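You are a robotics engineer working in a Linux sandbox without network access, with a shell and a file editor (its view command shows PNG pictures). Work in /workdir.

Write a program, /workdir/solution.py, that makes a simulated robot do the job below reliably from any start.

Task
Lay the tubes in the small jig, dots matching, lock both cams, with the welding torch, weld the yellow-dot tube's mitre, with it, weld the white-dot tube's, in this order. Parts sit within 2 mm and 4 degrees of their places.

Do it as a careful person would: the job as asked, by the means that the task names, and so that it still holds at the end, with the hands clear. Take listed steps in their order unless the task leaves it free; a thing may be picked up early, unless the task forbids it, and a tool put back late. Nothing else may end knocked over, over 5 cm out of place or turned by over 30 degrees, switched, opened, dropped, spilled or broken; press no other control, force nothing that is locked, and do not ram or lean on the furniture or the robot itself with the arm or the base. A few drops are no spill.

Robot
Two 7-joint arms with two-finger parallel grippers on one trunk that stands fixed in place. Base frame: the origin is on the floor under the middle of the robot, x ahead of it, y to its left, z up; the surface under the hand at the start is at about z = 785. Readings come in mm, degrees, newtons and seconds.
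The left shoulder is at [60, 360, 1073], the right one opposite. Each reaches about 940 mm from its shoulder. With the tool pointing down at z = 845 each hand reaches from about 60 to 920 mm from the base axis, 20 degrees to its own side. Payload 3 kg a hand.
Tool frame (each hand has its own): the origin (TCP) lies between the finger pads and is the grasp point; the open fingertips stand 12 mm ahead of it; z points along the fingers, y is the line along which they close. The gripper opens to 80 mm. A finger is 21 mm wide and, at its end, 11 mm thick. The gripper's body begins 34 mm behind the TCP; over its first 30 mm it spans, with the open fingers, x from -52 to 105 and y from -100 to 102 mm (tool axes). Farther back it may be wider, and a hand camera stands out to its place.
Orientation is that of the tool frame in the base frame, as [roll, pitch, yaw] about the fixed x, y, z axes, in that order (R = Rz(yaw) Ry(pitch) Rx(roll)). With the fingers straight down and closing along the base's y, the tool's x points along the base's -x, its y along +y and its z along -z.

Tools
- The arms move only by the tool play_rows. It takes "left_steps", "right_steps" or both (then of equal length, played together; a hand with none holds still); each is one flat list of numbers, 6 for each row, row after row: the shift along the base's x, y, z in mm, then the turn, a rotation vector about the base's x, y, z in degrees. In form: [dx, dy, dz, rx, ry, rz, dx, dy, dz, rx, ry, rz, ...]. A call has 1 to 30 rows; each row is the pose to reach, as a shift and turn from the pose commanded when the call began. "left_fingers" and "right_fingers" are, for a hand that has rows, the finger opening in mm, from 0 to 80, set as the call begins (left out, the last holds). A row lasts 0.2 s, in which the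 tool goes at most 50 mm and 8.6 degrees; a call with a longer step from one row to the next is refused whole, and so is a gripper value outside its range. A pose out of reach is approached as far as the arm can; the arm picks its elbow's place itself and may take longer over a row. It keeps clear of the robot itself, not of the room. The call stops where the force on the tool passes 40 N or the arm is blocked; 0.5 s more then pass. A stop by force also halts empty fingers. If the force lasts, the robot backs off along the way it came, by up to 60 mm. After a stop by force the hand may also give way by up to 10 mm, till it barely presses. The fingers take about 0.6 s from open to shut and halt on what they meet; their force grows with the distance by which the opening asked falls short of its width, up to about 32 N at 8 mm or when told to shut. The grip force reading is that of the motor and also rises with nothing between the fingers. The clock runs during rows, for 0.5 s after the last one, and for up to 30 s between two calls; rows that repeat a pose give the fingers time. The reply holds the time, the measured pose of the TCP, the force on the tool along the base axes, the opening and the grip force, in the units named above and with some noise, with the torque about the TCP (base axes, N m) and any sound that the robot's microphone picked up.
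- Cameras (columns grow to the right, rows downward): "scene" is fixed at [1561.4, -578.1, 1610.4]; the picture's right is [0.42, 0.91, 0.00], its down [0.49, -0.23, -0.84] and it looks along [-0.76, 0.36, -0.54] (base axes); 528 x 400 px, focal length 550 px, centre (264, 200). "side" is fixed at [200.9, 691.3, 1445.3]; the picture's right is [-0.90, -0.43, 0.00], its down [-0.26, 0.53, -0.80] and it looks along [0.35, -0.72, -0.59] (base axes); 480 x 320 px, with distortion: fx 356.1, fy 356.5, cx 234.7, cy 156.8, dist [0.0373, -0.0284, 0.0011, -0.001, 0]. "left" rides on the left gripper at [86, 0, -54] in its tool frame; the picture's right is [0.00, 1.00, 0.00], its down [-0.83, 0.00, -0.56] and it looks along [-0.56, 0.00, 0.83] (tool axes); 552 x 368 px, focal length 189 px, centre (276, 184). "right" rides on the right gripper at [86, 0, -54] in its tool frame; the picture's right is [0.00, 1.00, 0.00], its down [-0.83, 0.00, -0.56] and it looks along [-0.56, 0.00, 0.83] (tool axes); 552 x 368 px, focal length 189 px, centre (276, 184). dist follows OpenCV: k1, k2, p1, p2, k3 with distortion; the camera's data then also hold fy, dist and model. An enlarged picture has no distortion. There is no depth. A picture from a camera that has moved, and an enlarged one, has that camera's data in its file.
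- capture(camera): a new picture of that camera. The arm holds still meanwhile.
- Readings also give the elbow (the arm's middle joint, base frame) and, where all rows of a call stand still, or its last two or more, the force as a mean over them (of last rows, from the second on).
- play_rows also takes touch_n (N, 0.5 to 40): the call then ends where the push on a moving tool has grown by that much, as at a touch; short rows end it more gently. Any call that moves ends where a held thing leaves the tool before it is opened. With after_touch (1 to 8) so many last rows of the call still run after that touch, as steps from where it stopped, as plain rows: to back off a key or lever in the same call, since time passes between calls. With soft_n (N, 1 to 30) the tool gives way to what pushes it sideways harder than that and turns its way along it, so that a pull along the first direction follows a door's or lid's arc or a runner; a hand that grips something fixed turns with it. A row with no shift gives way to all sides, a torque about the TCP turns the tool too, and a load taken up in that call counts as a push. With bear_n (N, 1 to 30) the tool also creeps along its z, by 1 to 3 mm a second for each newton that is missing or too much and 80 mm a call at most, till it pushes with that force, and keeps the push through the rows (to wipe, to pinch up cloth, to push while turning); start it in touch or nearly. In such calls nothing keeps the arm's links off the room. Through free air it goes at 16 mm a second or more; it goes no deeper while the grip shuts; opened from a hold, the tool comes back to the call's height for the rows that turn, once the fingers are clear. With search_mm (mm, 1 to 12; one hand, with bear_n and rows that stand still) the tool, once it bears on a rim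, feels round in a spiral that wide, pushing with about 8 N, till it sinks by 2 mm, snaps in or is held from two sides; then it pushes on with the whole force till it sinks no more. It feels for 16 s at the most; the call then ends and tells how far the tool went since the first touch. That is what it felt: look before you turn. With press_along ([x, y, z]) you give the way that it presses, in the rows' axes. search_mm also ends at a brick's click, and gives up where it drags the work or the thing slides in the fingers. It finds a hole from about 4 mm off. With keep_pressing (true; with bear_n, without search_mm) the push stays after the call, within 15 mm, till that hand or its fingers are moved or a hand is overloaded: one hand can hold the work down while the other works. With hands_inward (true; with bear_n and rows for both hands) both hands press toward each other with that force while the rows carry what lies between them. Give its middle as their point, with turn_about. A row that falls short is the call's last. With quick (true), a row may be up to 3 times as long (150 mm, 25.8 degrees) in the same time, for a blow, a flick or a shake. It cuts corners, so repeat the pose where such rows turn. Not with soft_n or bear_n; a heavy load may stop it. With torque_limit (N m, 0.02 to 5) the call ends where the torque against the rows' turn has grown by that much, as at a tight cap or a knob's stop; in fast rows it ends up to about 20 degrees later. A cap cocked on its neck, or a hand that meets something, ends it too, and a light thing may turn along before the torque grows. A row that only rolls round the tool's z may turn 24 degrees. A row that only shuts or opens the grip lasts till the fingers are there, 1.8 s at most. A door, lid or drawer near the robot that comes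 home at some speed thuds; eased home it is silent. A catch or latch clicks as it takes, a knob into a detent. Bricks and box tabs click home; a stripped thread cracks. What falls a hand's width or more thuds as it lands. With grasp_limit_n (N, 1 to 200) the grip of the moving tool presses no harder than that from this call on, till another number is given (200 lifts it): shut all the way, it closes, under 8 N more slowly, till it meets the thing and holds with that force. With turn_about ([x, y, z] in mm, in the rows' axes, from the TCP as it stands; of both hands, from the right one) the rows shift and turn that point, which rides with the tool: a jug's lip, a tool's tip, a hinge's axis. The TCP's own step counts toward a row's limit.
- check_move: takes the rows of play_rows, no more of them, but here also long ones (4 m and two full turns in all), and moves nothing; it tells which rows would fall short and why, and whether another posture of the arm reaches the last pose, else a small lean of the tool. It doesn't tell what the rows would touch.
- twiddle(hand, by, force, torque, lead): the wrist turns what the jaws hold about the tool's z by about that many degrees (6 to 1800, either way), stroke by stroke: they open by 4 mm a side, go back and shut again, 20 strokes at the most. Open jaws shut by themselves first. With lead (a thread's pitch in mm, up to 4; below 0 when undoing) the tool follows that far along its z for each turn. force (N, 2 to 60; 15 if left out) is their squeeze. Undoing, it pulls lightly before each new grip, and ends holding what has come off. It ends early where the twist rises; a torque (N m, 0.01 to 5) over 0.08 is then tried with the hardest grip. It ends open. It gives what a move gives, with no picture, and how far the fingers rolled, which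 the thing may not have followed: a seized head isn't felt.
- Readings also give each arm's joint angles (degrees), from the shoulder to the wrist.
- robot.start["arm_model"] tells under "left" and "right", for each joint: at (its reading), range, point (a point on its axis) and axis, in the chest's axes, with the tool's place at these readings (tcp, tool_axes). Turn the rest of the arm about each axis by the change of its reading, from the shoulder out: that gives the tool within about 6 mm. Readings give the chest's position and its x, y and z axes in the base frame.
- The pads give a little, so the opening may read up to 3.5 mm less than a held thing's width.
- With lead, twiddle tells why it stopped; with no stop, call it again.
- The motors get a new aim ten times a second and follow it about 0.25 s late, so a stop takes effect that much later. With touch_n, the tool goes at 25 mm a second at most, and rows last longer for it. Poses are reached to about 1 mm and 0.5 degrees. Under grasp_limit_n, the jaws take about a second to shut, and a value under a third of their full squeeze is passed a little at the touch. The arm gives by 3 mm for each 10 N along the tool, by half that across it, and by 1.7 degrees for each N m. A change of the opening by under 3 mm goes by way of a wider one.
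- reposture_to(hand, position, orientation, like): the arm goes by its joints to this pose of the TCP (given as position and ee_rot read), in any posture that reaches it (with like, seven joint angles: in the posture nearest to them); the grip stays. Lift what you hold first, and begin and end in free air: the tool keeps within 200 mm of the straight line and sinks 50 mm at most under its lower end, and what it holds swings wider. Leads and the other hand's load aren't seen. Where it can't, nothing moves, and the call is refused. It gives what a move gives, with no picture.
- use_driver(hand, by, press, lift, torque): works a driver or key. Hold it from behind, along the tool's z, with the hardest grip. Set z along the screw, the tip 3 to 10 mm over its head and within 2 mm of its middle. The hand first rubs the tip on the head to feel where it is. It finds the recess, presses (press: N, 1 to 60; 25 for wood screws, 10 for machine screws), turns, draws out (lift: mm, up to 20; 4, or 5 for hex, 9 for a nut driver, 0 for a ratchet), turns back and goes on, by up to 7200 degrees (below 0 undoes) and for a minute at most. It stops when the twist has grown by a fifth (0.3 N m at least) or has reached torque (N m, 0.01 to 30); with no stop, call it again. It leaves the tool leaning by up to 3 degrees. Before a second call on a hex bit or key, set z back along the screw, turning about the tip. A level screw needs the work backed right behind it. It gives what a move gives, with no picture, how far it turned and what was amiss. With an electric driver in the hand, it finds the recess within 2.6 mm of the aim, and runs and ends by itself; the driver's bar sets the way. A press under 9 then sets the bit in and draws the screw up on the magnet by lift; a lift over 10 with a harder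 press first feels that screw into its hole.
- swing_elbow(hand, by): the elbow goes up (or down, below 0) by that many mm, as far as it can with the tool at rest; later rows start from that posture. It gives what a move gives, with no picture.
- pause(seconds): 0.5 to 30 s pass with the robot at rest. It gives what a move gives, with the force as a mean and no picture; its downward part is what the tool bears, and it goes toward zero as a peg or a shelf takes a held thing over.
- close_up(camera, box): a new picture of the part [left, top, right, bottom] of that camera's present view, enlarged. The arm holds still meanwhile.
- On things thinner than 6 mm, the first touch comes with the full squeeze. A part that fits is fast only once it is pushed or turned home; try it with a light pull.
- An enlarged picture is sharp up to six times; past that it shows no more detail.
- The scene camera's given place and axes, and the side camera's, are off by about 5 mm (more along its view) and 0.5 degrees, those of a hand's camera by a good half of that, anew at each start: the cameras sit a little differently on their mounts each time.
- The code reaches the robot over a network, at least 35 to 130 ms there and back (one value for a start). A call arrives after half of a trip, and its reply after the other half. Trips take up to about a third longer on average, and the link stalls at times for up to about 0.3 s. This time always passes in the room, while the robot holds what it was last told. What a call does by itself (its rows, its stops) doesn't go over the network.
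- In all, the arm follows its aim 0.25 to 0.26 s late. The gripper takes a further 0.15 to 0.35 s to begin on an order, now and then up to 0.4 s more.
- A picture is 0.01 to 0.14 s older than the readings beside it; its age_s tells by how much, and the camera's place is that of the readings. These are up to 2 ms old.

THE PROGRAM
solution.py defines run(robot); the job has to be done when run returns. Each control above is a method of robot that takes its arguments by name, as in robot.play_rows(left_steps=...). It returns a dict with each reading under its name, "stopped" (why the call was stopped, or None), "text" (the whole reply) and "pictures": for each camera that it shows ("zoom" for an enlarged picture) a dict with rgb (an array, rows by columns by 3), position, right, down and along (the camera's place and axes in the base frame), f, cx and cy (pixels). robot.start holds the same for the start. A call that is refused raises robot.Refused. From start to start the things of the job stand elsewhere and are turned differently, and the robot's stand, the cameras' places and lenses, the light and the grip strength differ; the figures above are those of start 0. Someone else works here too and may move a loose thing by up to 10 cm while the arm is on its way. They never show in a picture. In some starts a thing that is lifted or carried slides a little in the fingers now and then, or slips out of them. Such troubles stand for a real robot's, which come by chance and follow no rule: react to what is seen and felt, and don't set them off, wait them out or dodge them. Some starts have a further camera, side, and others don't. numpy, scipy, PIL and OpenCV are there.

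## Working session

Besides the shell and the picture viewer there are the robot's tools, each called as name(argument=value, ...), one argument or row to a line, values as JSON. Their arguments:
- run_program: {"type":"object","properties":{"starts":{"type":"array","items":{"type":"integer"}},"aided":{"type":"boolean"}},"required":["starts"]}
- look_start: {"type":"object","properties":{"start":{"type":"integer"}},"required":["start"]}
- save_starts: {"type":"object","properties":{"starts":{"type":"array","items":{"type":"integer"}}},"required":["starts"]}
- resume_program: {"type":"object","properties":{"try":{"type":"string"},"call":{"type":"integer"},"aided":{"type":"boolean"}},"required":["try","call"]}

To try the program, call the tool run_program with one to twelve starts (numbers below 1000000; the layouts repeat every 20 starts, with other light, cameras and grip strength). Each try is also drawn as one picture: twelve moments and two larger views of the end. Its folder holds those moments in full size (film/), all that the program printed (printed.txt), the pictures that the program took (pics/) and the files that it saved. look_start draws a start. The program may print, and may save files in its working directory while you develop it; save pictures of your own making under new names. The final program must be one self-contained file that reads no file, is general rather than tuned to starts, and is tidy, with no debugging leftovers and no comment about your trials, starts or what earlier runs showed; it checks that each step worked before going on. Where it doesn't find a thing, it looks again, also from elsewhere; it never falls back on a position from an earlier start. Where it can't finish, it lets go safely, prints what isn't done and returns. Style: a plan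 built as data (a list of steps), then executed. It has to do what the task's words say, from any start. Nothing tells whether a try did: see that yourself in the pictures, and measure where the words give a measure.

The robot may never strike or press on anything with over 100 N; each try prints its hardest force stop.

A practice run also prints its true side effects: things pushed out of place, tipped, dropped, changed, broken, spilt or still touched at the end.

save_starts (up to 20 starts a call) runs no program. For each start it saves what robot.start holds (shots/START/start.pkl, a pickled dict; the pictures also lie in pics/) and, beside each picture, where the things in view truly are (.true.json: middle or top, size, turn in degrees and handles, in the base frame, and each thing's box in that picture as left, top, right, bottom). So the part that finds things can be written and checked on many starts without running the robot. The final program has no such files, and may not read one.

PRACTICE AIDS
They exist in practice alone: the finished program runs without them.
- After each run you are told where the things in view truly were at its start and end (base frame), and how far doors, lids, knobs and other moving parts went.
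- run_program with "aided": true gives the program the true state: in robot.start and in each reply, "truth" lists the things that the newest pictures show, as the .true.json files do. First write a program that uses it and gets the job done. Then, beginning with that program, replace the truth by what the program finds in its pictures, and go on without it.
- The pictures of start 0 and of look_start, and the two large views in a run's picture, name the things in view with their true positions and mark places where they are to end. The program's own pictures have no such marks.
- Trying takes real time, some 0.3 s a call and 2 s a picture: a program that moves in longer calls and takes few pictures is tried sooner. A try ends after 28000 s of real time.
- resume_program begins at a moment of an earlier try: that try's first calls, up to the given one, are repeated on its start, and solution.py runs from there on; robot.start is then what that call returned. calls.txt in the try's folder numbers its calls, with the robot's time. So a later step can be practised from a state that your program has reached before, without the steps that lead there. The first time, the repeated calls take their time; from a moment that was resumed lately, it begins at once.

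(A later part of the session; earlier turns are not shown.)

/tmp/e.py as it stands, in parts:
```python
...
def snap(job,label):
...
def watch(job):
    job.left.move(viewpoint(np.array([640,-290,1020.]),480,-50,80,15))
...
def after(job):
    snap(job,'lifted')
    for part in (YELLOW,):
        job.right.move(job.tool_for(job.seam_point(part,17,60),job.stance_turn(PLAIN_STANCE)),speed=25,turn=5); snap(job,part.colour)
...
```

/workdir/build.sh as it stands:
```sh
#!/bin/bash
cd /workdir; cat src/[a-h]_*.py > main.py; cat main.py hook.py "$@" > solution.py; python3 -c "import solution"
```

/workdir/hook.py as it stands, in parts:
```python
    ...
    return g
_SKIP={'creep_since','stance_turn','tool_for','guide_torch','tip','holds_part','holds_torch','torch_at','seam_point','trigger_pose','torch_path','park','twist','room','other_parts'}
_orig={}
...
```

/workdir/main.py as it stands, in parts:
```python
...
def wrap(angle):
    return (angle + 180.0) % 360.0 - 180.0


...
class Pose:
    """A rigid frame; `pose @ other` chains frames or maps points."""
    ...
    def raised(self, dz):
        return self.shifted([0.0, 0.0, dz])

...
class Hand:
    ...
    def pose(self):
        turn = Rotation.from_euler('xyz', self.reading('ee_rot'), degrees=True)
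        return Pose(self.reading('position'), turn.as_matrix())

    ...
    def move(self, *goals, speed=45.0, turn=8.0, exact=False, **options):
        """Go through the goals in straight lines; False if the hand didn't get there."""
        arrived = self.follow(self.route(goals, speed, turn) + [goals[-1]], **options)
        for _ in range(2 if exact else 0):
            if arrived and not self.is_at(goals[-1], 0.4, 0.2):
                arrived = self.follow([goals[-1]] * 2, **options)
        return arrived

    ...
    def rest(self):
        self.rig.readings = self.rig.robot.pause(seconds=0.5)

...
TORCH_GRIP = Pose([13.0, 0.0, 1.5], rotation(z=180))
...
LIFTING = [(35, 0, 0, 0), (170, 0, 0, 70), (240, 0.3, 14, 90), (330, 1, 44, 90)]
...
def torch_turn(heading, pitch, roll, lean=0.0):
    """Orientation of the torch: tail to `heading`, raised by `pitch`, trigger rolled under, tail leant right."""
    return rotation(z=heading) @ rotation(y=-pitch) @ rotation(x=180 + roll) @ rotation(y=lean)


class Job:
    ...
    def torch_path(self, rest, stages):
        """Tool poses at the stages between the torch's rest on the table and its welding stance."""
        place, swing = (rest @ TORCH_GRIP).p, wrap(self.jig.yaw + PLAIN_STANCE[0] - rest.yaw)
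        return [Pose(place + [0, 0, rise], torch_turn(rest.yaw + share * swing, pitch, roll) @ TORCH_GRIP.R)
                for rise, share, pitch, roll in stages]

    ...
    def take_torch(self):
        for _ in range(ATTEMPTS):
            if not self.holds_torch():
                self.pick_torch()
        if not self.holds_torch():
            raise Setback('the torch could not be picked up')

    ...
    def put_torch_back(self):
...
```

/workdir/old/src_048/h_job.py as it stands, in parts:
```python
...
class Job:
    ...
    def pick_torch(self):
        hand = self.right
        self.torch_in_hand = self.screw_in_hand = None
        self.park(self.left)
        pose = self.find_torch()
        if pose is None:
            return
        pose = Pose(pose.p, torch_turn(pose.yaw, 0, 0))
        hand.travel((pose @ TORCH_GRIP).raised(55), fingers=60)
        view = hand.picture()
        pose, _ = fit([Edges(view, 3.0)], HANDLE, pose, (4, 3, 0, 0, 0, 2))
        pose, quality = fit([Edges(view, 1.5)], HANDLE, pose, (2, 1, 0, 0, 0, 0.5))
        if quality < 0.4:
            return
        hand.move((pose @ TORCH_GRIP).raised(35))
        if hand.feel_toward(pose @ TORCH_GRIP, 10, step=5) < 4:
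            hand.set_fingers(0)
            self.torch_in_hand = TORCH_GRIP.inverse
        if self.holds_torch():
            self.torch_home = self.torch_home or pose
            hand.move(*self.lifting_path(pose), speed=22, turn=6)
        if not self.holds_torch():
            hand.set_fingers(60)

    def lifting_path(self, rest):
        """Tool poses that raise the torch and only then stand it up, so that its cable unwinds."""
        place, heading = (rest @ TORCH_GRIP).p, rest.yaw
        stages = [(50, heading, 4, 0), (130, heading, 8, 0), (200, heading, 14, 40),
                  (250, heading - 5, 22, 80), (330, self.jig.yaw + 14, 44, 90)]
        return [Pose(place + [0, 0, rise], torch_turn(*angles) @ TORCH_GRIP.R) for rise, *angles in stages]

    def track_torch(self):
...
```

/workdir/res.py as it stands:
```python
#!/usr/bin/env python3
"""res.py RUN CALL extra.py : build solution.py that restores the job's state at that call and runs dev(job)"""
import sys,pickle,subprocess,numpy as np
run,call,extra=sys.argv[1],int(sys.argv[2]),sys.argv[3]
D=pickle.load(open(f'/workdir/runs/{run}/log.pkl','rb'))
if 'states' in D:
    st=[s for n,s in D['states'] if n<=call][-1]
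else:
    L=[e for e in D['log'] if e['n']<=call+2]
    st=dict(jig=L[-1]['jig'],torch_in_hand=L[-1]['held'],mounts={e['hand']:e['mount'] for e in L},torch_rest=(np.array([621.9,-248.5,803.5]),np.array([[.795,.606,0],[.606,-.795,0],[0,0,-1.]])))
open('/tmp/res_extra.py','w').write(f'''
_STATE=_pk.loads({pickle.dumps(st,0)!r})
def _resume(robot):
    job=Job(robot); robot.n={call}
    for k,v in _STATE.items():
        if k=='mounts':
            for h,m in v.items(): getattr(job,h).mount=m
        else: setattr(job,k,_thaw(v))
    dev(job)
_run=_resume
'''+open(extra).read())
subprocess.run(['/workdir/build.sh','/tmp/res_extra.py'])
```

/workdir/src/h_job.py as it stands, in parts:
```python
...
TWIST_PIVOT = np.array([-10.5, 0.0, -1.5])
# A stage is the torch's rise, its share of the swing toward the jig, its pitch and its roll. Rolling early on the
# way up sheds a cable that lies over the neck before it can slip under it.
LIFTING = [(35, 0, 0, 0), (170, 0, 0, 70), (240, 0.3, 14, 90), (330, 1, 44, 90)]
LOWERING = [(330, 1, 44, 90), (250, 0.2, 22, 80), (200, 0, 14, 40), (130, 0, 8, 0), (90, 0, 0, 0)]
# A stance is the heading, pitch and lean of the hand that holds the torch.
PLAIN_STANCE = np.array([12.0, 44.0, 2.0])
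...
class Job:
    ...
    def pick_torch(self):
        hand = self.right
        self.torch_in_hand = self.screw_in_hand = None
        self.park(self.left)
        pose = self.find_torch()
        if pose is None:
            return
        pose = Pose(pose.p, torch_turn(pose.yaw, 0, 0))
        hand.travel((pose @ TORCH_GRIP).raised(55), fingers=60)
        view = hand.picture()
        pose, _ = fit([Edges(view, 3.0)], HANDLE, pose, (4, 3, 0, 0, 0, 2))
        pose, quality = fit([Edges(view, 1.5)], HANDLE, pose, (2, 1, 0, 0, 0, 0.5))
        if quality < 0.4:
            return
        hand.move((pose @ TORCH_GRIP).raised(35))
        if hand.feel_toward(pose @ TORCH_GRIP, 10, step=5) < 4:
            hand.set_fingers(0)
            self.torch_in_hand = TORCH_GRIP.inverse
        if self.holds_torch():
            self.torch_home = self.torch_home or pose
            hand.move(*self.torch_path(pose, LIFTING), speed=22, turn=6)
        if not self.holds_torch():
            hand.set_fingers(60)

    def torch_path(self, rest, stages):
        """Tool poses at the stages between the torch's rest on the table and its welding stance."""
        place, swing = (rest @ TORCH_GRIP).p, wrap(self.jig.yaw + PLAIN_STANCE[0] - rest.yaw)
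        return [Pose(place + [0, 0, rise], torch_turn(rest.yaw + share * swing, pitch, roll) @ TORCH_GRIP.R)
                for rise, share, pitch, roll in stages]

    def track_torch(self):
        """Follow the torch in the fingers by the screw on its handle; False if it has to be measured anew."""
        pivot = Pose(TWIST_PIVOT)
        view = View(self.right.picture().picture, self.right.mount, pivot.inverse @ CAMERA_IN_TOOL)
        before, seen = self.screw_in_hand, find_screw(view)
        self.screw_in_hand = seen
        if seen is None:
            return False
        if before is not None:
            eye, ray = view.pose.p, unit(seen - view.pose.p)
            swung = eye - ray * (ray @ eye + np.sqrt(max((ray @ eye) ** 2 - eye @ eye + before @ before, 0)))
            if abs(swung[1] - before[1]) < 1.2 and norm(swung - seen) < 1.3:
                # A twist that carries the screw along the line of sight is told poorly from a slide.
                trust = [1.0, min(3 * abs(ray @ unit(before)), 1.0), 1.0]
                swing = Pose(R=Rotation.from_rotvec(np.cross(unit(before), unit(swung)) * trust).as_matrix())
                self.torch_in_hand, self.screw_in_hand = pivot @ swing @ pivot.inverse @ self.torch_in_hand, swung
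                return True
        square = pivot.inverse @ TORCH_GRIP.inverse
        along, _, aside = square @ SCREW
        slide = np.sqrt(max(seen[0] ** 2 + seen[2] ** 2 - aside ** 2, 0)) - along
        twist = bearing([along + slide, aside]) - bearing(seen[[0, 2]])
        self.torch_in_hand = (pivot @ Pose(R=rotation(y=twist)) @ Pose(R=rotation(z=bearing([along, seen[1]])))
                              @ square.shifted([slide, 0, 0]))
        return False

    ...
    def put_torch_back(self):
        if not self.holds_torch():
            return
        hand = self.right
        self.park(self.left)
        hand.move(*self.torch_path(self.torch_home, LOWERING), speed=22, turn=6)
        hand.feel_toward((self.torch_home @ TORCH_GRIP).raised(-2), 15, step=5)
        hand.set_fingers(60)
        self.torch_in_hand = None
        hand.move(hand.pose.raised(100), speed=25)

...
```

View /workdir/runs/057_start204/snaps.png

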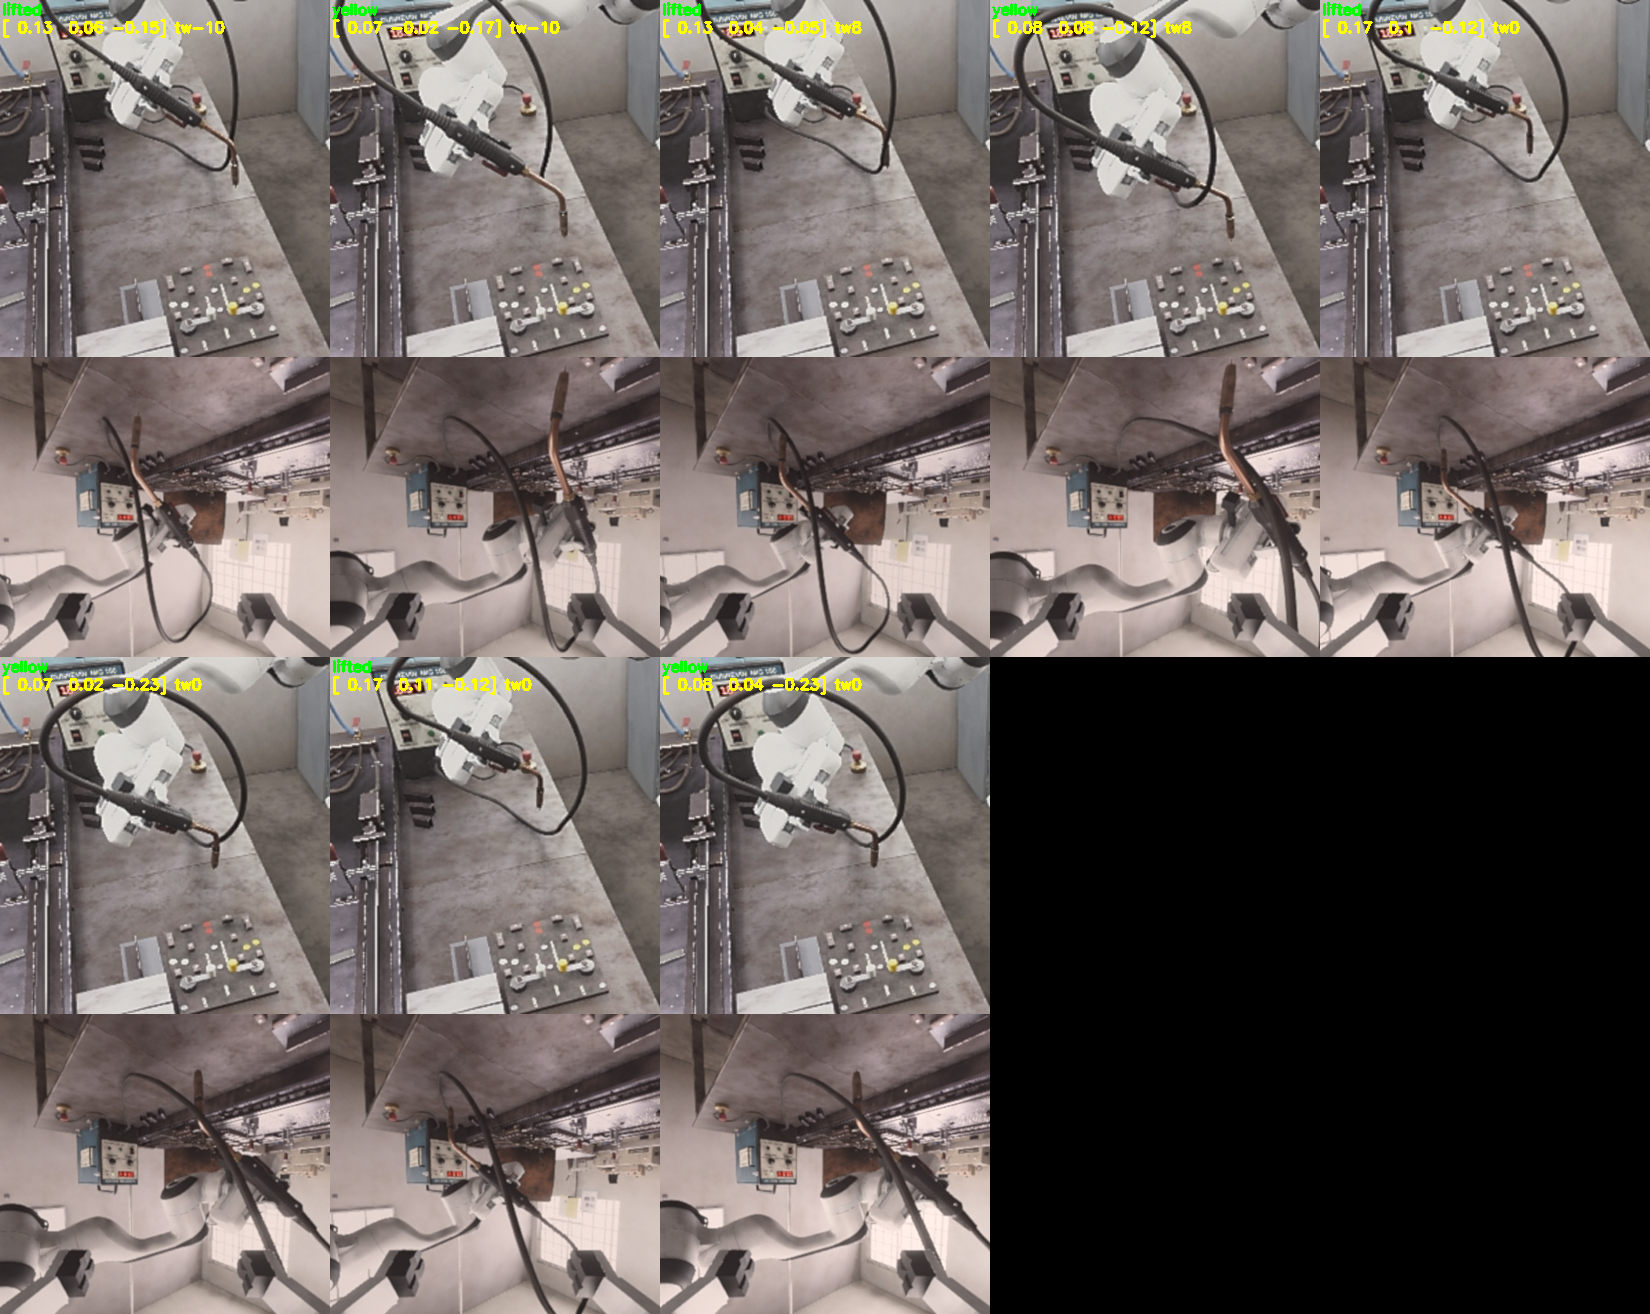

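```bash
cd /workdir; cat xs.py > /tmp/e.py; cat >> /tmp/e.py <<'E'
LOWERING=[(330, 1, 44, 90),(240, 0.3, 14, 90),(170, 0, 0, 70),(70,0,0,20),(50,0,0,0)]
def dev(job):
    h=job.right; rest=h.pose@TORCH_GRIP.inverse; job.torch_home=Pose(rest.p,torch_turn(rest.yaw,0,0)); job.torch_in_hand=TORCH_GRIP.inverse
    h.move(*job.torch_path(job.torch_home,LIFTING),speed=22,turn=6)
    for k in range(3):
        watch(job); after(job); job.put_torch_back(); watch(job); job.torch_in_hand=TORCH_GRIP.inverse; snap(job,'laid')
        if k<2: job.take_torch()
E
python3 res.py 049_start204 24 /tmp/e.py
```

```text
(no output)
```

resume_program(
  try="049_start204",
  call=24,
)

```text
start 204: the program ran to its end; ended at 310 s after 122 calls; force stops 0; side effects: none; picture: runs/058_start204/film.png
truly, at the start (base frame, mm): mitred bar middle [610.0, 421.0, 797.0], turned -41.0 degrees; yellow-dot tube middle [625.0, 266.0, 797.0], turned 2.0 degrees; white-dot tube middle [672.0, 313.0, 797.0], turned -2.0 degrees; welding torch middle [644.0, -360.0, 801.0], turned -6.0 degrees; yellow cam lever middle [610.0, 60.0, 811.0], turned to 90.0 degrees (shut 0.0, open 90.0); torch cable middle [710.0, -282.0, 824.0]; torch trigger middle [656.0, -341.0, 801.0], turned to -0.0 degrees (shut 0.0, open 8.0); white cam lever middle [720.0, 60.0, 811.0], turned to 90.0 degrees (shut 0.0, open 90.0)
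truly, at the end (base frame, mm): mitred bar middle [610.0, 421.0, 797.0], turned -41.0 degrees; yellow-dot tube middle [625.0, 266.0, 797.0], turned 2.0 degrees; white-dot tube middle [672.0, 313.0, 797.0], turned -2.0 degrees; welding torch middle [642.0, -361.0, 801.0], turned -9.0 degrees; torch cable middle [700.0, -301.0, 820.0]; torch trigger middle [654.0, -343.0, 801.0], turned to -0.0 degrees (shut 0.0, open 8.0); gas nozzle middle [508.0, -464.0, 799.0], turned -11.0 degrees; fillet base plate middle [820.0, -50.0, 787.0], turned -90.0 degrees; angle bracket middle [837.0, -50.0, 804.0], turned -90.0 degrees; near clamp arm middle [1019.0, -281.0, 900.0], turned to 1.3 degrees (shut 0.0, open 85.0); first ram pusher middle [1002.0, -466.0, 877.0], slid to 21.7 (shut 0.0, open 25.0); white cam lever middle [720.0, 60.0, 811.0], turned to 89.9 degrees (shut 0.0, open 90.0); near clamp handle middle [1051.0, -281.0, 950.0], turned to -0.0 degrees (shut 0.0, open 60.0); yellow cam lever middle [610.0, 60.0, 811.0], turned to 90.0 degrees (shut 0.0, open 90.0); tube offcut middle [888.0, -620.0, 800.0], turned -35.0 degrees; channel offcut middle [860.0, 79.0, 810.0], turned -90.0 degrees
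truly, parts that move: yellow cam lever turns from 0 (shut) to 90 (open) degrees: 90 at the start, 90 to 90 on the way, 90 at the end; torch trigger turns from 0 (shut) to 8 (open) degrees: -0 at the start, -0 to -0 on the way, -0 at the end; white cam lever turns from 0 (shut) to 90 (open) degrees: 90 at the start, 89.9 to 90 on the way, 89.9 at the end; near clamp arm turns from 0 (shut) to 85 (open) degrees: 1.3 at the start, 1.3 to 1.3 on the way, 1.3 at the end; first ram pusher slides from 0 (shut) to 25 (open) mm: 21.7 at the start, 21.7 to 21.7 on the way, 21.7 at the end; near clamp handle turns from 0 (shut) to 60 (open) degrees: -0 at the start, -0 to -0 on the way, -0 at the end
lifted [ 0.13  0.04 -0.11] twist -10.5 [ 689.7 -287.2 1130.6] [-42.8, 38.9, 39.9, 87.9, 59.2, 97.6, -71.1]
yellow [ 0.07 -0.03 -0.14] twist -10.5 [ 732.8 -117.1 1127.5] [-27.1, 44.9, 43.2, 82.2, 63.9, 81.0, -69.1]
laid [-0.   -0.02  0.01] twist -56.2 [ 692.7 -287.9  900.1] [-0.1, 27.0, 7.2, 107.7, -4.9, 45.2, -24.7]
lifted [ 0.1   0.03 -0.09] twist -9.4 [ 689.8 -296.1 1132.2] [-43.1, 38.9, 39.3, 87.4, 59.4, 98.5, -71.2]
yellow [ 0.04 -0.07 -0.13] twist -9.4 [ 724.8 -115.6 1128.2] [-27.6, 43.4, 43.1, 84.3, 64.9, 81.0, -69.8]
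laid [-0.01 -0.   -0.01] twist -58.8 [ 692.  -289.4  898.7] [-0.1, 27.1, 6.9, 107.8, -4.6, 45.2, -24.9]
lifted [ 0.13  0.02 -0.11] twist -13.5 [ 692.3 -287.7 1130.6] [-42.0, 39.2, 39.1, 87.0, 59.5, 98.0, -70.8]
yellow [ 0.08  0.01 -0.17] twist -13.5 [ 736.2 -135.5 1125.1] [-27.7, 45.1, 41.9, 81.3, 63.5, 82.9, -69.1]
laid [-0.01 -0.01 -0.01] twist -57.4 [ 690.7 -289.   899.4] [0.5, 27.0, 6.5, 107.8, -4.6, 45.7, -25.0]
```

View /workdir/runs/058_start204/snaps.png

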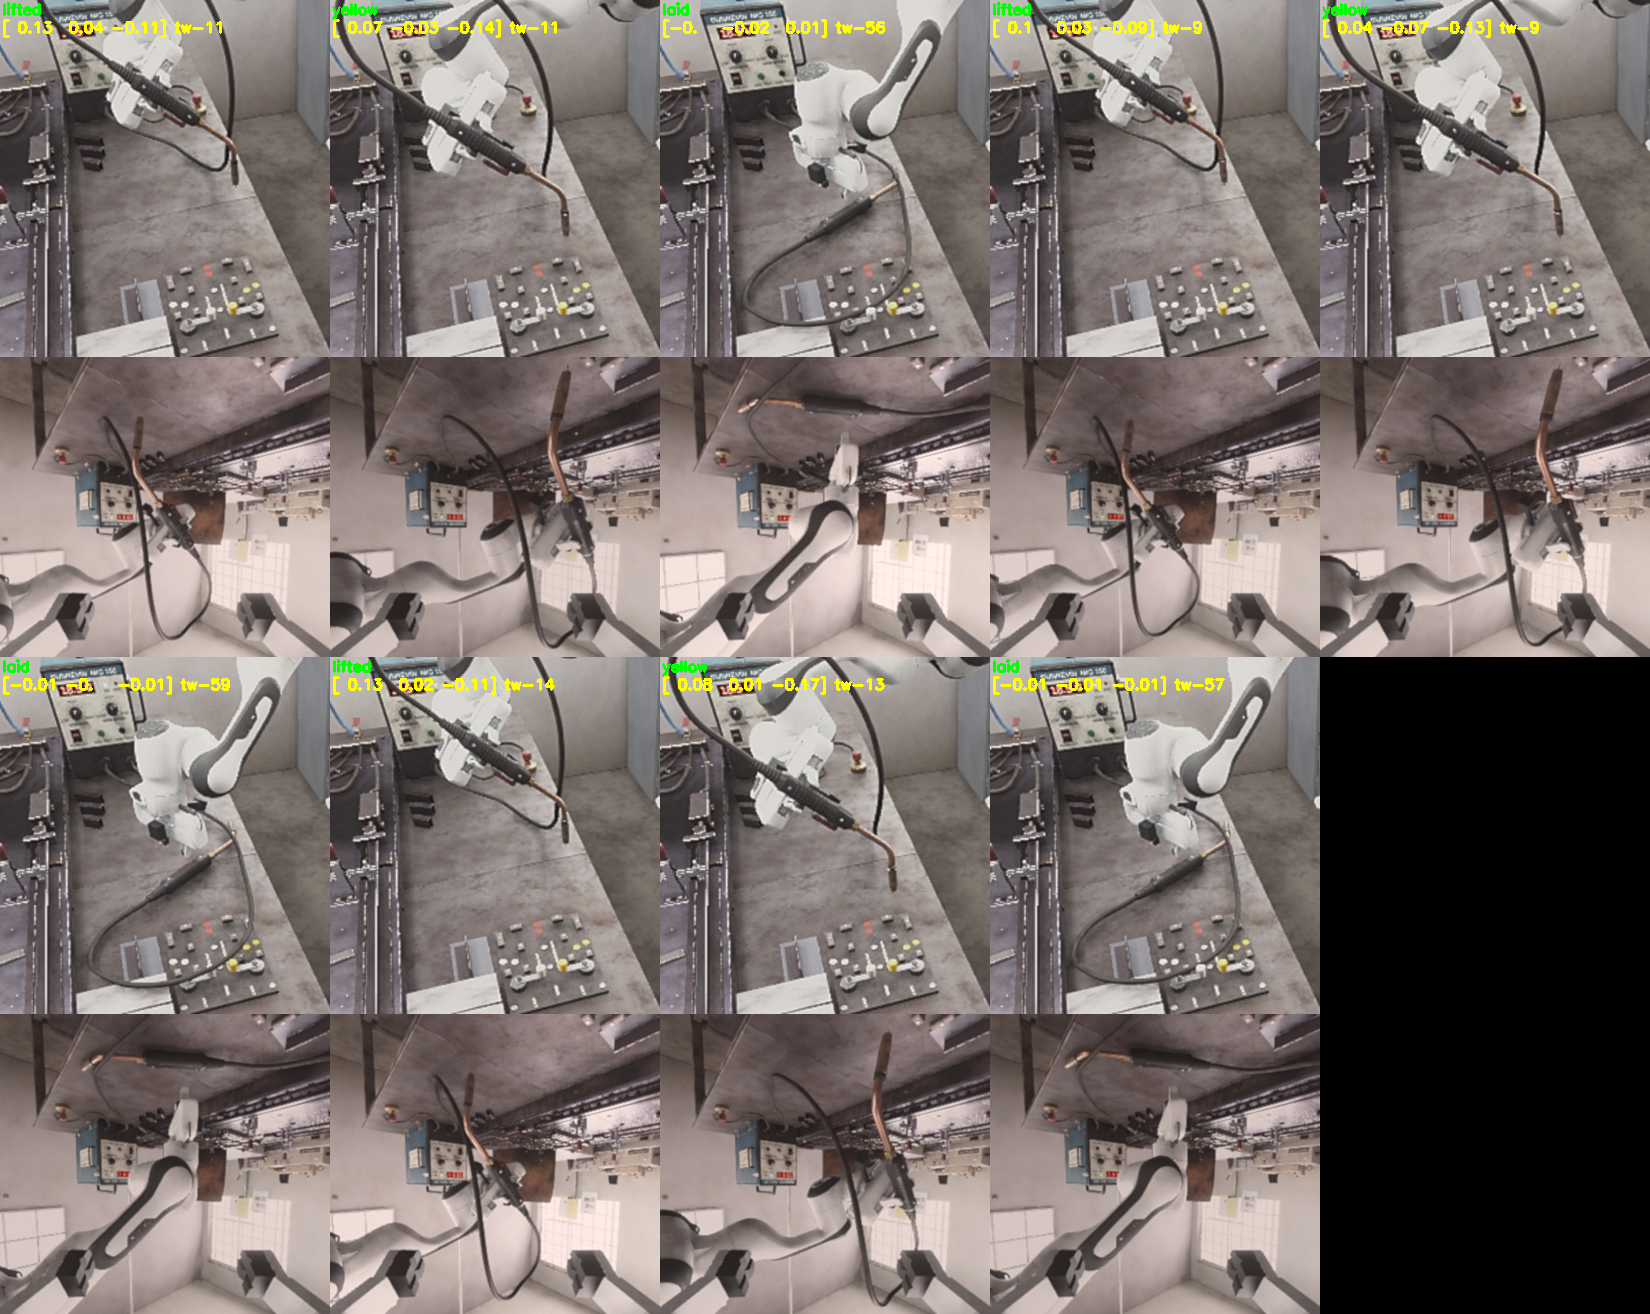

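```bash
cd /workdir; grep -A9 "> put_torch_back" runs/058_start204/log.txt | cut -c1-150 | head -32
```

```text
> put_torch_back
 #40 80.90 play (l 22 (541.30 440.50 1054.40) F (0.40 -0.30 0.70) T [ 0.01 -0.03  0.01] gap 80.00 q (-2 -9 -7 131 -1 57 -8)) 
 #41 87.50 play (r 30 (688.30 -291.50 1037.60) F (-0.20 0.10 -6.50) T [ 0.11 -0.13 -0.07] gap 35.00 q (-32 56 33 68 46 112 -43)) 
 #42 94.20 play (r 30 (690.80 -287.00 979.00) F (-1.10 1.10 -8.80) T [ 0.1  -0.26 -0.04] gap 35.00 q (-25 54 26 66 33 107 -39)) 
 #43 100.60 play (r 29 (688.90 -289.70 850.60) F (-0.30 1.80 -5.90) T [ 0.01 -0.03  0.36] gap 35.10 q (0 31 6 108 -5 40 -24)) 
 #44 103.40 play (r 11 (691.70 -287.80 802.60) F (-0.90 1.40 3.40) T [-0.15  0.09  0.39] gap 35.10 q (0 37 6 107 -6 35 -23)) 
 #45 106.50 play (r 4 (691.50 -288.20 803.90) F (0.30 0.40 0.00) T [ 0.03 -0.01  0.01] gap 60.10 q (0 37 6 107 -6 35 -24)) 
 #46 108.70 play (r 8 (692.80 -288.00 899.90) F (0.90 0.40 0.00) T [-0.02 -0.02  0.  ] gap 60.10 q (0 27 7 107 -4 45 -24)) 
< put_torch_back None
#47 113.70 play (l 22 (393.50 4.40 1150.40) F (0.40 0.50 -0.30) T [ 0.01  0.01 -0.03] gap 80.00 q (63 -26 -11 160 18 -16 -20)) 
--
> put_torch_back
 #78 177.30 play (l 22 (538.60 440.10 1055.60) F (-0.60 0.30 -0.40) T [ 0.01  0.01 -0.03] gap 80.00 q (-5 -9 -4 131 0 57 -8)) 
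 #79 183.90 play (r 30 (691.10 -288.90 1039.20) F (-0.70 0.30 -6.80) T [ 0.07 -0.09 -0.02] gap 35.40 q (-31 56 32 67 47 112 -42)) 
 #80 190.50 play (r 30 (690.20 -287.50 978.10) F (-0.20 0.30 -6.80) T [ 0.08 -0.13  0.02] gap 35.40 q (-25 54 26 66 34 106 -39)) 
 #81 196.90 play (r 29 (688.80 -287.90 851.60) F (-0.10 0.40 -7.30) T [ 0.08 -0.2   0.03] gap 35.40 q (0 31 6 108 -5 40 -24)) 
 #82 199.70 play (r 11 (691.40 -289.50 801.70) F (2.80 -1.00 3.00) T [ 0.05  0.14 -0.21] gap 35.00 q (0 37 6 107 -5 35 -24)) 
 #83 202.30 play (r 4 (691.00 -289.50 801.80) F (0.40 -0.40 -0.10) T [-0.01  0.02 -0.01] gap 60.30 q (0 37 6 107 -5 35 -24)) 
 #84 204.50 play (r 8 (692.00 -289.50 898.80) F (0.10 -0.20 -0.30) T [ 0.03 -0.01 -0.02] gap 60.30 q (0 27 6 107 -4 45 -24)) 
< put_torch_back None
#85 209.50 play (l 22 (394.50 3.40 1149.90) F (-0.50 -0.10 0.20) T [-0.02  0.01 -0.03] gap 80.00 q (65 -26 -13 160 21 -17 -23)) 
--
> put_torch_back
 #116 273.30 play (l 22 (539.70 440.00 1055.00) F (-0.20 0.00 -0.10) T [ 0.   -0.02  0.01] gap 80.00 q (-9 -9 0 132 0 57 -9)) 
 #117 279.80 play (r 29 (690.70 -287.70 1037.50) F (-0.50 1.30 -6.30) T [ 0.11 -0.09 -0.04] gap 35.10 q (-31 56 32 68 47 111 -43)) 
 #118 286.20 play (r 29 (690.00 -289.20 979.40) F (-0.10 1.00 -6.80) T [ 0.11 -0.16 -0.05] gap 35.10 q (-25 54 26 65 34 107 -39)) 
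 #119 292.60 play (r 29 (690.30 -287.60 849.70) F (0.00 1.90 -5.30) T [-0.04  0.03  0.3 ] gap 35.50 q (0 31 6 108 -4 40 -24)) 
 #120 295.40 play (r 11 (691.50 -287.50 804.80) F (-1.60 3.10 6.40) T [-0.2   0.1   0.49] gap 35.50 q (1 37 5 107 -5 35 -24)) 
 #121 298.00 play (r 4 (691.90 -288.10 805.90) F (-0.10 -1.00 -0.20) T [ 0.   -0.02  0.02] gap 60.30 q (0 37 5 107 -5 35 -24)) 
 #122 300.20 play (r 8 (690.80 -288.60 899.40) F (0.50 0.30 -0.20) T [ 0.01 -0.02 -0.02] gap 60.30 q (0 27 6 107 -4 45 -24)) 
< put_torch_back None
#123 305.20 play (l 22 (396.80 2.60 1150.60) F (0.00 -0.60 0.80) T [-0.01  0.01 -0.02] gap 80.00 q (67 -25 -13 159 25 -17 -27)) 
```

```bash
cd /workdir; python3 - <<'E'
p='src/h_job.py'; s=open(p).read()
s=s.replace("""# A stage is the torch's rise, its share of the swing toward the jig, its pitch and its roll. Rolling early on the
# way up sheds a cable that lies over the neck before it can slip under it.
LIFTING = [(35, 0, 0, 0), (170, 0, 0, 70), (240, 0.3, 14, 90), (330, 1, 44, 90)]
LOWERING = [(330, 1, 44, 90), (250, 0.2, 22, 80), (200, 0, 14, 40), (130, 0, 8, 0), (90, 0, 0, 0)]
""","""# Stages of lifting the torch: its rise, its share of the swing toward the jig, its pitch and its roll.
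LIFTING = [(35, 0, 0, 0), (170, 0, 0, 70), (240, 0.3, 14, 90), (330, 1, 44, 90)]
""")
a=s.index("    def torch_path(self, rest, stages):"); b=s.index("    def track_torch(self):")
s=s[:a]+'''    def lifting_path(self, rest):
        """Tool poses that roll the torch before they stand it up, which sheds a cable that lies over its neck."""
        place, swing = (rest @ TORCH_GRIP).p, wrap(self.jig.yaw + PLAIN_STANCE[0] - rest.yaw)
        return [Pose(place + [0, 0, rise], torch_turn(rest.yaw + share * swing, pitch, roll) @ TORCH_GRIP.R)
                for rise, share, pitch, roll in LIFTING]

'''+s[b:]
s=s.replace("self.torch_path(pose, LIFTING)","self.lifting_path(pose)")
s=s.replace("hand.move(*self.torch_path(self.torch_home, LOWERING), speed=22, turn=6)","hand.move(*self.lifting_path(self.torch_home.raised(50))[::-1], speed=22, turn=6)")
open(p,'w').write(s)
p='hook.py'; s=open(p).read(); s=s.replace("'torch_path'","'lifting_path'"); open(p,'w').write(s)
E
cat xs.py > /tmp/e.py; cat >> /tmp/e.py <<'E'
def dev(job):
    h=job.right; rest=h.pose@TORCH_GRIP.inverse; job.torch_home=Pose(rest.p,torch_turn(rest.yaw,0,0)); job.torch_in_hand=TORCH_GRIP.inverse
    h.move(*job.lifting_path(job.torch_home),speed=22,turn=6)
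    for k in range(3):
        watch(job); after(job); job.put_torch_back(); watch(job); job.torch_in_hand=TORCH_GRIP.inverse; snap(job,'laid')
        if k<2: job.take_torch()
E
python3 res.py 049_start204 24 /tmp/e.py
```

```text
(no output)
```

resume_program(
  try="049_start204",
  call=24,
)

```text
start 204: the program ran to its end; ended at 316 s after 124 calls; force stops 0; side effects: none; picture: runs/059_start204/film.png
truly, at the start (base frame, mm): mitred bar middle [610.0, 421.0, 797.0], turned -41.0 degrees; yellow-dot tube middle [625.0, 266.0, 797.0], turned 2.0 degrees; white-dot tube middle [672.0, 313.0, 797.0], turned -2.0 degrees; welding torch middle [644.0, -360.0, 801.0], turned -6.0 degrees; yellow cam lever middle [610.0, 60.0, 811.0], turned to 90.0 degrees (shut 0.0, open 90.0); torch cable middle [710.0, -282.0, 824.0]; torch trigger middle [656.0, -341.0, 801.0], turned to -0.0 degrees (shut 0.0, open 8.0); white cam lever middle [720.0, 60.0, 811.0], turned to 90.0 degrees (shut 0.0, open 90.0)
truly, at the end (base frame, mm): mitred bar middle [610.0, 421.0, 797.0], turned -41.0 degrees; yellow-dot tube middle [625.0, 266.0, 797.0], turned 2.0 degrees; white-dot tube middle [672.0, 313.0, 797.0], turned -2.0 degrees; welding torch middle [645.0, -362.0, 811.0], turned -6.0 degrees; torch cable middle [753.0, -268.0, 827.0]; torch trigger middle [657.0, -344.0, 812.0], turned to -0.0 degrees (shut 0.0, open 8.0); gas nozzle middle [518.0, -472.0, 807.0], turned -6.0 degrees; fillet base plate middle [820.0, -50.0, 787.0], turned -90.0 degrees; angle bracket middle [837.0, -50.0, 804.0], turned -90.0 degrees; near clamp arm middle [1019.0, -281.0, 900.0], turned to 1.3 degrees (shut 0.0, open 85.0); first ram pusher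 middle [1002.0, -466.0, 877.0], slid to 21.7 (shut 0.0, open 25.0); white cam lever middle [720.0, 60.0, 811.0], turned to 89.9 degrees (shut 0.0, open 90.0); near clamp handle middle [1051.0, -281.0, 950.0], turned to -0.0 degrees (shut 0.0, open 60.0); yellow cam lever middle [610.0, 60.0, 811.0], turned to 90.0 degrees (shut 0.0, open 90.0); tube offcut middle [888.0, -620.0, 800.0], turned -35.0 degrees; channel offcut middle [860.0, 79.0, 810.0], turned -90.0 degrees
truly, parts that move: yellow cam lever turns from 0 (shut) to 90 (open) degrees: 90 at the start, 90 to 90 on the way, 90 at the end; torch trigger turns from 0 (shut) to 8 (open) degrees: -0 at the start, -0 to -0 on the way, -0 at the end; white cam lever turns from 0 (shut) to 90 (open) degrees: 90 at the start, 89.9 to 90 on the way, 89.9 at the end; near clamp arm turns from 0 (shut) to 85 (open) degrees: 1.3 at the start, 1.3 to 1.3 on the way, 1.3 at the end; first ram pusher slides from 0 (shut) to 25 (open) mm: 21.7 at the start, 21.7 to 21.7 on the way, 21.7 at the end; near clamp handle turns from 0 (shut) to 60 (open) degrees: -0 at the start, -0 to -0 on the way, -0 at the end
lifted [ 0.13  0.05 -0.11] twist -11.1 [ 690.1 -287.2 1130.3] [-42.7, 39.0, 39.9, 87.6, 58.9, 97.6, -70.9]
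yellow [ 0.07  0.   -0.14] twist -11.1 [ 735.8 -119.9 1125.4] [-26.9, 45.6, 42.9, 81.2, 63.4, 81.2, -68.8]
laid [-0.   -0.02  0.01] twist -57.4 [ 693.4 -288.   900.4] [-3.5, 27.4, 10.7, 107.4, -7.1, 45.7, -22.8]
lifted [ 0.12  0.06 -0.12] twist -1.9 [ 692.4 -287.9 1132.7] [-44.6, 40.4, 43.0, 87.2, 57.4, 96.5, -70.1]
yellow [ 0.11  0.08 -0.1 ] twist -1.9 [ 731.   -78.3 1130. ] [-26.2, 46.9, 47.8, 81.8, 61.7, 75.7, -67.8]
laid [-0.02 -0.02 -0.01] twist -55.6 [ 691.4 -288.7  898.9] [-6.0, 27.7, 13.6, 107.4, -9.3, 46.1, -21.6]
lifted [ 0.07  0.01 -0.08] twist -0.1 [ 695.8 -289.3 1133.3] [-47.8, 43.1, 48.1, 86.8, 54.4, 94.1, -68.6]
yellow [ 0.09  0.07 -0.09] twist 0.0 [ 726.8  -70.5 1133.7] [-27.6, 47.6, 51.1, 82.6, 59.6, 73.7, -66.7]
laid [-0.01  0.01 -0.  ] twist -54.4 [ 690.3 -288.3  898.5] [-9.7, 28.2, 17.6, 107.5, -11.8, 46.5, -20.1]
```

```bash
cd /workdir; grep -A8 "> put_torch_back" runs/059_start204/log.txt | grep "(r " | cut -c1-120; python3 res.py 049_start201 24 /tmp/e.py
```

```text
 #41 87.50 play (r 30 (688.40 -291.00 1087.50) F (-0.20 1.10 -6.90) T [ 0.04 -0.15 -0.06] gap 34.70 q (-33 52 35 68 48 1
 #42 94.20 play (r 30 (690.90 -287.50 1029.20) F (-1.30 1.40 -6.30) T [ 0.13 -0.16 -0.01] gap 34.70 q (-26 52 28 64 34 1
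 #43 100.40 play (r 28 (688.00 -288.80 885.10) F (1.30 -0.30 -4.70) T [ 0.14  0.2  -0.03] gap 34.70 q (-3 28 10 108 -7 4
 #44 104.60 play (r 18 (691.30 -288.20 801.70) F (1.40 -0.50 3.00) T [-0.03 -0.02 -0.08] gap 34.70 q (-2 37 9 107 -9 35 
 #45 107.20 play (r 4 (690.80 -288.30 801.60) F (-0.50 -0.50 -0.20) T [-0.01  0.03  0.  ] gap 59.80 q (-3 37 9 107 -8 35
 #46 109.40 play (r 8 (693.40 -287.80 900.40) F (0.00 0.10 0.00) T [ 0.   -0.   -0.03] gap 59.80 q (-3 27 10 107 -7 45 -
 #79 183.20 play (r 23 (692.10 -285.60 1127.20) F (-0.10 0.80 -6.60) T [ 0.16  0.01 -0.01] gap 34.70 q (-39 47 41 76 51 
 #80 188.30 play (r 23 (689.00 -290.60 1062.70) F (0.40 1.10 -7.40) T [0.26 0.03 0.11] gap 34.70 q (-33 52 36 68 40 109 
 #81 193.50 play (r 23 (689.90 -288.10 1022.80) F (-0.40 0.30 -7.10) T [0.24 0.05 0.22] gap 34.70 q (-27 53 31 64 31 109
 #82 198.50 play (r 22 (689.50 -288.30 885.40) F (0.80 -0.40 -6.20) T [-0.   -0.07  0.16] gap 34.70 q (-6 28 14 108 -8 4
 #83 202.70 play (r 18 (693.40 -286.60 805.20) F (1.10 2.70 4.90) T [-0.11  0.11  0.24] gap 34.70 q (-4 38 11 106 -12 36
 #84 205.40 play (r 4 (693.30 -286.90 807.20) F (-0.50 0.30 -0.70) T [-0.03  0.02  0.01] gap 60.00 q (-4 37 11 106 -12 3
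 #85 207.60 play (r 8 (691.40 -288.60 899.30) F (1.00 -0.10 0.80) T [ 0.   -0.02  0.01] gap 60.00 q (-6 27 13 107 -9 46 
 #118 281.90 play (r 23 (691.40 -288.20 1126.00) F (-0.30 1.50 -7.50) T [0.12 0.   0.02] gap 35.00 q (-41 49 44 76 49 10
 #119 287.10 play (r 23 (690.00 -287.40 1064.90) F (-0.80 0.10 -7.30) T [0.16 0.07 0.1 ] gap 35.00 q (-34 53 39 68 38 10
 #120 292.20 play (r 23 (689.10 -288.70 1021.50) F (-0.10 -1.50 -7.10) T [0.22 0.07 0.18] gap 34.80 q (-29 54 34 64 30 1
 #121 297.20 play (r 22 (690.40 -289.60 886.90) F (1.20 0.30 -6.10) T [ 0.05 -0.02  0.2 ] gap 34.80 q (-10 29 18 108 -12
 #122 301.40 play (r 18 (692.60 -287.30 803.30) F (1.50 2.20 1.80) T [-0.04  0.08  0.09] gap 34.80 q (-7 38 14 106 -16 3
 #123 304.30 play (r 4 (692.80 -287.40 805.60) F (-0.60 -0.10 -0.70) T [-0.02 -0.03  0.02] gap 59.80 q (-7 38 14 106 -15
 #124 306.50 play (r 8 (690.30 -288.30 898.70) F (-0.10 0.40 -0.20) T [0.02 0.03 0.02] gap 59.80 q (-9 28 17 107 -11 46 
```

resume_program(
  try="049_start201",
  call=24,
)

```text
start 201: the program ran to its end; ended at 315 s after 124 calls; force stops 0; side effects: none; picture: runs/060_start201/film.png
truly, at the start (base frame, mm): mitred bar middle [435.0, 112.0, 797.0], turned -89.0 degrees; yellow-dot tube middle [464.0, 188.0, 797.0], turned -10.0 degrees; white-dot tube middle [350.0, 308.0, 797.0], turned 63.0 degrees; welding torch middle [436.0, -430.0, 800.0], turned -3.0 degrees; butt joint plate middle [614.0, 340.0, 787.0], turned -90.0 degrees; butt joint plate middle [666.0, 340.0, 787.0], turned -90.0 degrees; torch cable middle [531.0, -333.0, 822.0]; channel offcut middle [660.0, 106.0, 810.0], turned -92.0 degrees; angle bracket middle [637.0, -100.0, 804.0], turned -90.0 degrees; near clamp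 handle middle [851.0, -331.0, 950.0], turned to -0.0 degrees (shut 0.0, open 60.0); channel offcut middle [660.0, 29.0, 810.0], turned -90.0 degrees; fillet base plate middle [620.0, -100.0, 787.0], turned -90.0 degrees; torch trigger middle [447.0, -410.0, 800.0], turned to -0.0 degrees (shut 0.0, open 8.0); white cam lever middle [520.0, 10.0, 811.0], turned to 90.0 degrees (shut 0.0, open 90.0); near clamp arm middle [819.0, -331.0, 900.0], turned to 1.3 degrees (shut 0.0, open 85.0); box section offcut middle [680.0, 542.0, 812.0], turned 0.0 degrees
truly, at the end (base frame, mm): mitred bar middle [435.0, 112.0, 797.0], turned -89.0 degrees; yellow-dot tube middle [464.0, 188.0, 797.0], turned -10.0 degrees; white-dot tube middle [350.0, 308.0, 797.0], turned 63.0 degrees; welding torch middle [438.0, -436.0, 798.0], turned -2.0 degrees; torch cable middle [513.0, -350.0, 822.0]; torch trigger middle [449.0, -416.0, 800.0], turned to -0.0 degrees (shut 0.0, open 8.0); gas nozzle middle [319.0, -554.0, 795.0], turned -2.0 degrees; fillet base plate middle [620.0, -100.0, 787.0], turned -90.0 degrees; angle bracket middle [637.0, -100.0, 804.0], turned -90.0 degrees; yellow cam lever middle [410.0, 10.0, 811.0], turned to 90.0 degrees (shut 0.0, open 90.0); near clamp arm middle [819.0, -331.0, 900.0], turned to 1.3 degrees (shut 0.0, open 85.0); first ram pusher middle [802.0, -516.0, 877.0], slid to 21.7 (shut 0.0, open 25.0); white cam lever middle [520.0, 10.0, 811.0], turned to 90.0 degrees (shut 0.0, open 90.0); near clamp handle middle [851.0, -331.0, 950.0], turned to -0.0 degrees (shut 0.0, open 60.0); tube offcut middle [688.0, -670.0, 800.0], turned -35.0 degrees; channel offcut middle [660.0, 29.0, 810.0], turned -90.0 degrees
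truly, parts that move: near clamp handle turns from 0 (shut) to 60 (open) degrees: -0 at the start, -0 to -0 on the way, -0 at the end; torch trigger turns from 0 (shut) to 8 (open) degrees: -0 at the start, -0 to -0 on the way, -0 at the end; white cam lever turns from 0 (shut) to 90 (open) degrees: 90 at the start, 90 to 90 on the way, 90 at the end; near clamp arm turns from 0 (shut) to 85 (open) degrees: 1.3 at the start, 1.3 to 1.3 on the way, 1.3 at the end; yellow cam lever turns from 0 (shut) to 90 (open) degrees: 90 at the start, 90 to 90 on the way, 90 at the end; first ram pusher slides from 0 (shut) to 25 (open) mm: 21.7 at the start, 21.7 to 21.7 on the way, 21.7 at the end
lifted [ 0.05 -0.05 -0.1 ] twist 9.8 [ 477.4 -358.5 1131.1] [-46.0, 5.3, 18.6, 125.1, 60.6, 118.4, -91.1]
yellow [-0.01 -0.08 -0.1 ] twist -2.2 [ 514.8  -73.5 1127.6] [-24.7, 3.7, 34.4, 130.0, 88.9, 90.4, -87.3]
laid [ 0.   -0.   -0.02] twist -60.9 [ 476.9 -358.2  902.4] [-19.3, -4.6, 20.0, 153.0, 3.1, 31.1, -39.4]
lifted [ 0.06 -0.04 -0.03] twist -12.3 [ 481.1 -362.2 1132.4] [-48.8, 5.8, 21.4, 124.3, 60.4, 118.0, -90.7]
yellow [ 0.04 -0.08 -0.05] twist -12.3 [ 522.  -179.5 1126.8] [-35.2, 4.2, 31.1, 129.4, 79.3, 100.4, -87.3]
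laid [0.01 0.02 0.  ] twist -59.1 [ 477.4 -358.7  899.2] [-31.4, -4.4, 32.3, 152.9, 4.4, 30.9, -40.4]
lifted [ 0.07 -0.04 -0.12] twist 4.2 [ 483.1 -360.  1131.9] [-67.0, 7.5, 40.6, 124.4, 59.7, 116.0, -89.8]
yellow [-0.   -0.11 -0.1 ] twist -1.6 [ 520.2 -100.1 1132.5] [-51.8, 5.5, 58.8, 129.5, 84.7, 90.7, -86.4]
laid [-0.01 -0.01 -0.02] twist -59.3 [ 476.7 -358.   901.8] [-47.6, -6.3, 49.3, 152.8, 8.9, 31.6, -43.7]
```

```bash
cd /workdir; sed -i 's/self.torch_home.raised(50))/self.torch_home.raised(25))/' src/h_job.py; python3 res.py 049_start204 24 /tmp/e.py
```

```text
(no output)
```

resume_program(
  try="049_start204",
  call=24,
)

```text
start 204: the program ran to its end; ended at 310 s after 122 calls; force stops 0; side effects: none; picture: runs/061_start204/film.png
truly, at the start (base frame, mm): mitred bar middle [610.0, 421.0, 797.0], turned -41.0 degrees; yellow-dot tube middle [625.0, 266.0, 797.0], turned 2.0 degrees; white-dot tube middle [672.0, 313.0, 797.0], turned -2.0 degrees; welding torch middle [644.0, -360.0, 801.0], turned -6.0 degrees; yellow cam lever middle [610.0, 60.0, 811.0], turned to 90.0 degrees (shut 0.0, open 90.0); torch cable middle [710.0, -282.0, 824.0]; torch trigger middle [656.0, -341.0, 801.0], turned to -0.0 degrees (shut 0.0, open 8.0); white cam lever middle [720.0, 60.0, 811.0], turned to 90.0 degrees (shut 0.0, open 90.0)
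truly, at the end (base frame, mm): mitred bar middle [610.0, 421.0, 797.0], turned -41.0 degrees; yellow-dot tube middle [625.0, 266.0, 797.0], turned 2.0 degrees; white-dot tube middle [672.0, 313.0, 797.0], turned -2.0 degrees; welding torch middle [647.0, -361.0, 798.0], turned -7.0 degrees; torch cable middle [696.0, -304.0, 821.0]; torch trigger middle [659.0, -342.0, 800.0], turned to -0.0 degrees (shut 0.0, open 8.0); gas nozzle middle [518.0, -467.0, 795.0], turned -7.0 degrees; fillet base plate middle [820.0, -50.0, 787.0], turned -90.0 degrees; angle bracket middle [837.0, -50.0, 804.0], turned -90.0 degrees; near clamp arm middle [1019.0, -281.0, 900.0], turned to 1.3 degrees (shut 0.0, open 85.0); first ram pusher middle [1002.0, -466.0, 877.0], slid to 21.7 (shut 0.0, open 25.0); white cam lever middle [720.0, 60.0, 811.0], turned to 89.8 degrees (shut 0.0, open 90.0); near clamp handle middle [1051.0, -281.0, 950.0], turned to -0.0 degrees (shut 0.0, open 60.0); yellow cam lever middle [610.0, 60.0, 811.0], turned to 90.0 degrees (shut 0.0, open 90.0); tube offcut middle [888.0, -620.0, 800.0], turned -35.0 degrees; channel offcut middle [860.0, 79.0, 810.0], turned -90.0 degrees
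truly, parts that move: yellow cam lever turns from 0 (shut) to 90 (open) degrees: 90 at the start, 90 to 90 on the way, 90 at the end; torch trigger turns from 0 (shut) to 8 (open) degrees: -0 at the start, -0 to -0 on the way, -0 at the end; white cam lever turns from 0 (shut) to 90 (open) degrees: 90 at the start, 89.8 to 90 on the way, 89.8 at the end; near clamp arm turns from 0 (shut) to 85 (open) degrees: 1.3 at the start, 1.3 to 1.3 on the way, 1.3 at the end; first ram pusher slides from 0 (shut) to 25 (open) mm: 21.7 at the start, 21.7 to 21.7 on the way, 21.7 at the end; near clamp handle turns from 0 (shut) to 60 (open) degrees: -0 at the start, -0 to -0 on the way, -0 at the end
lifted [ 0.13  0.05 -0.12] twist -10.8 [ 689.3 -287.6 1130.7] [-42.8, 39.1, 40.0, 87.8, 59.2, 97.8, -71.0]
yellow [ 0.05 -0.03 -0.15] twist -10.7 [ 733.4 -118.1 1127.1] [-27.2, 44.9, 43.1, 82.2, 63.9, 80.9, -69.2]
laid [ 0.    0.01 -0.01] twist -54.8 [ 692.7 -287.9  900.6] [-2.4, 27.2, 9.5, 107.6, -5.6, 45.5, -24.7]
lifted [ 0.11  0.02 -0.11] twist -9.9 [ 686.6 -298.2 1131.7] [-44.1, 39.1, 40.4, 87.7, 58.4, 98.6, -71.1]
yellow [ 0.08 -0.08 -0.15] twist -10.0 [ 724.6 -117.3 1128.7] [-28.5, 43.5, 44.2, 84.7, 64.4, 80.5, -70.0]
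laid [-0.   -0.   -0.02] twist -58.3 [ 691.4 -290.   899.9] [-2.4, 27.0, 9.4, 108.1, -6.2, 45.1, -23.6]
lifted [ 0.13  0.05 -0.12] twist -10.7 [ 693.7 -292.9 1130.4] [-43.6, 40.5, 41.2, 86.3, 57.7, 97.6, -70.5]
yellow [ 0.08 -0.03 -0.13] twist -10.7 [ 728.7 -121.  1125.5] [-28.6, 44.8, 44.5, 83.3, 62.8, 80.6, -69.1]
laid [-0.01  0.02  0.  ] twist -60.2 [ 690.1 -289.2  898.8] [-3.2, 27.0, 10.2, 108.4, -6.3, 44.9, -23.7]
```

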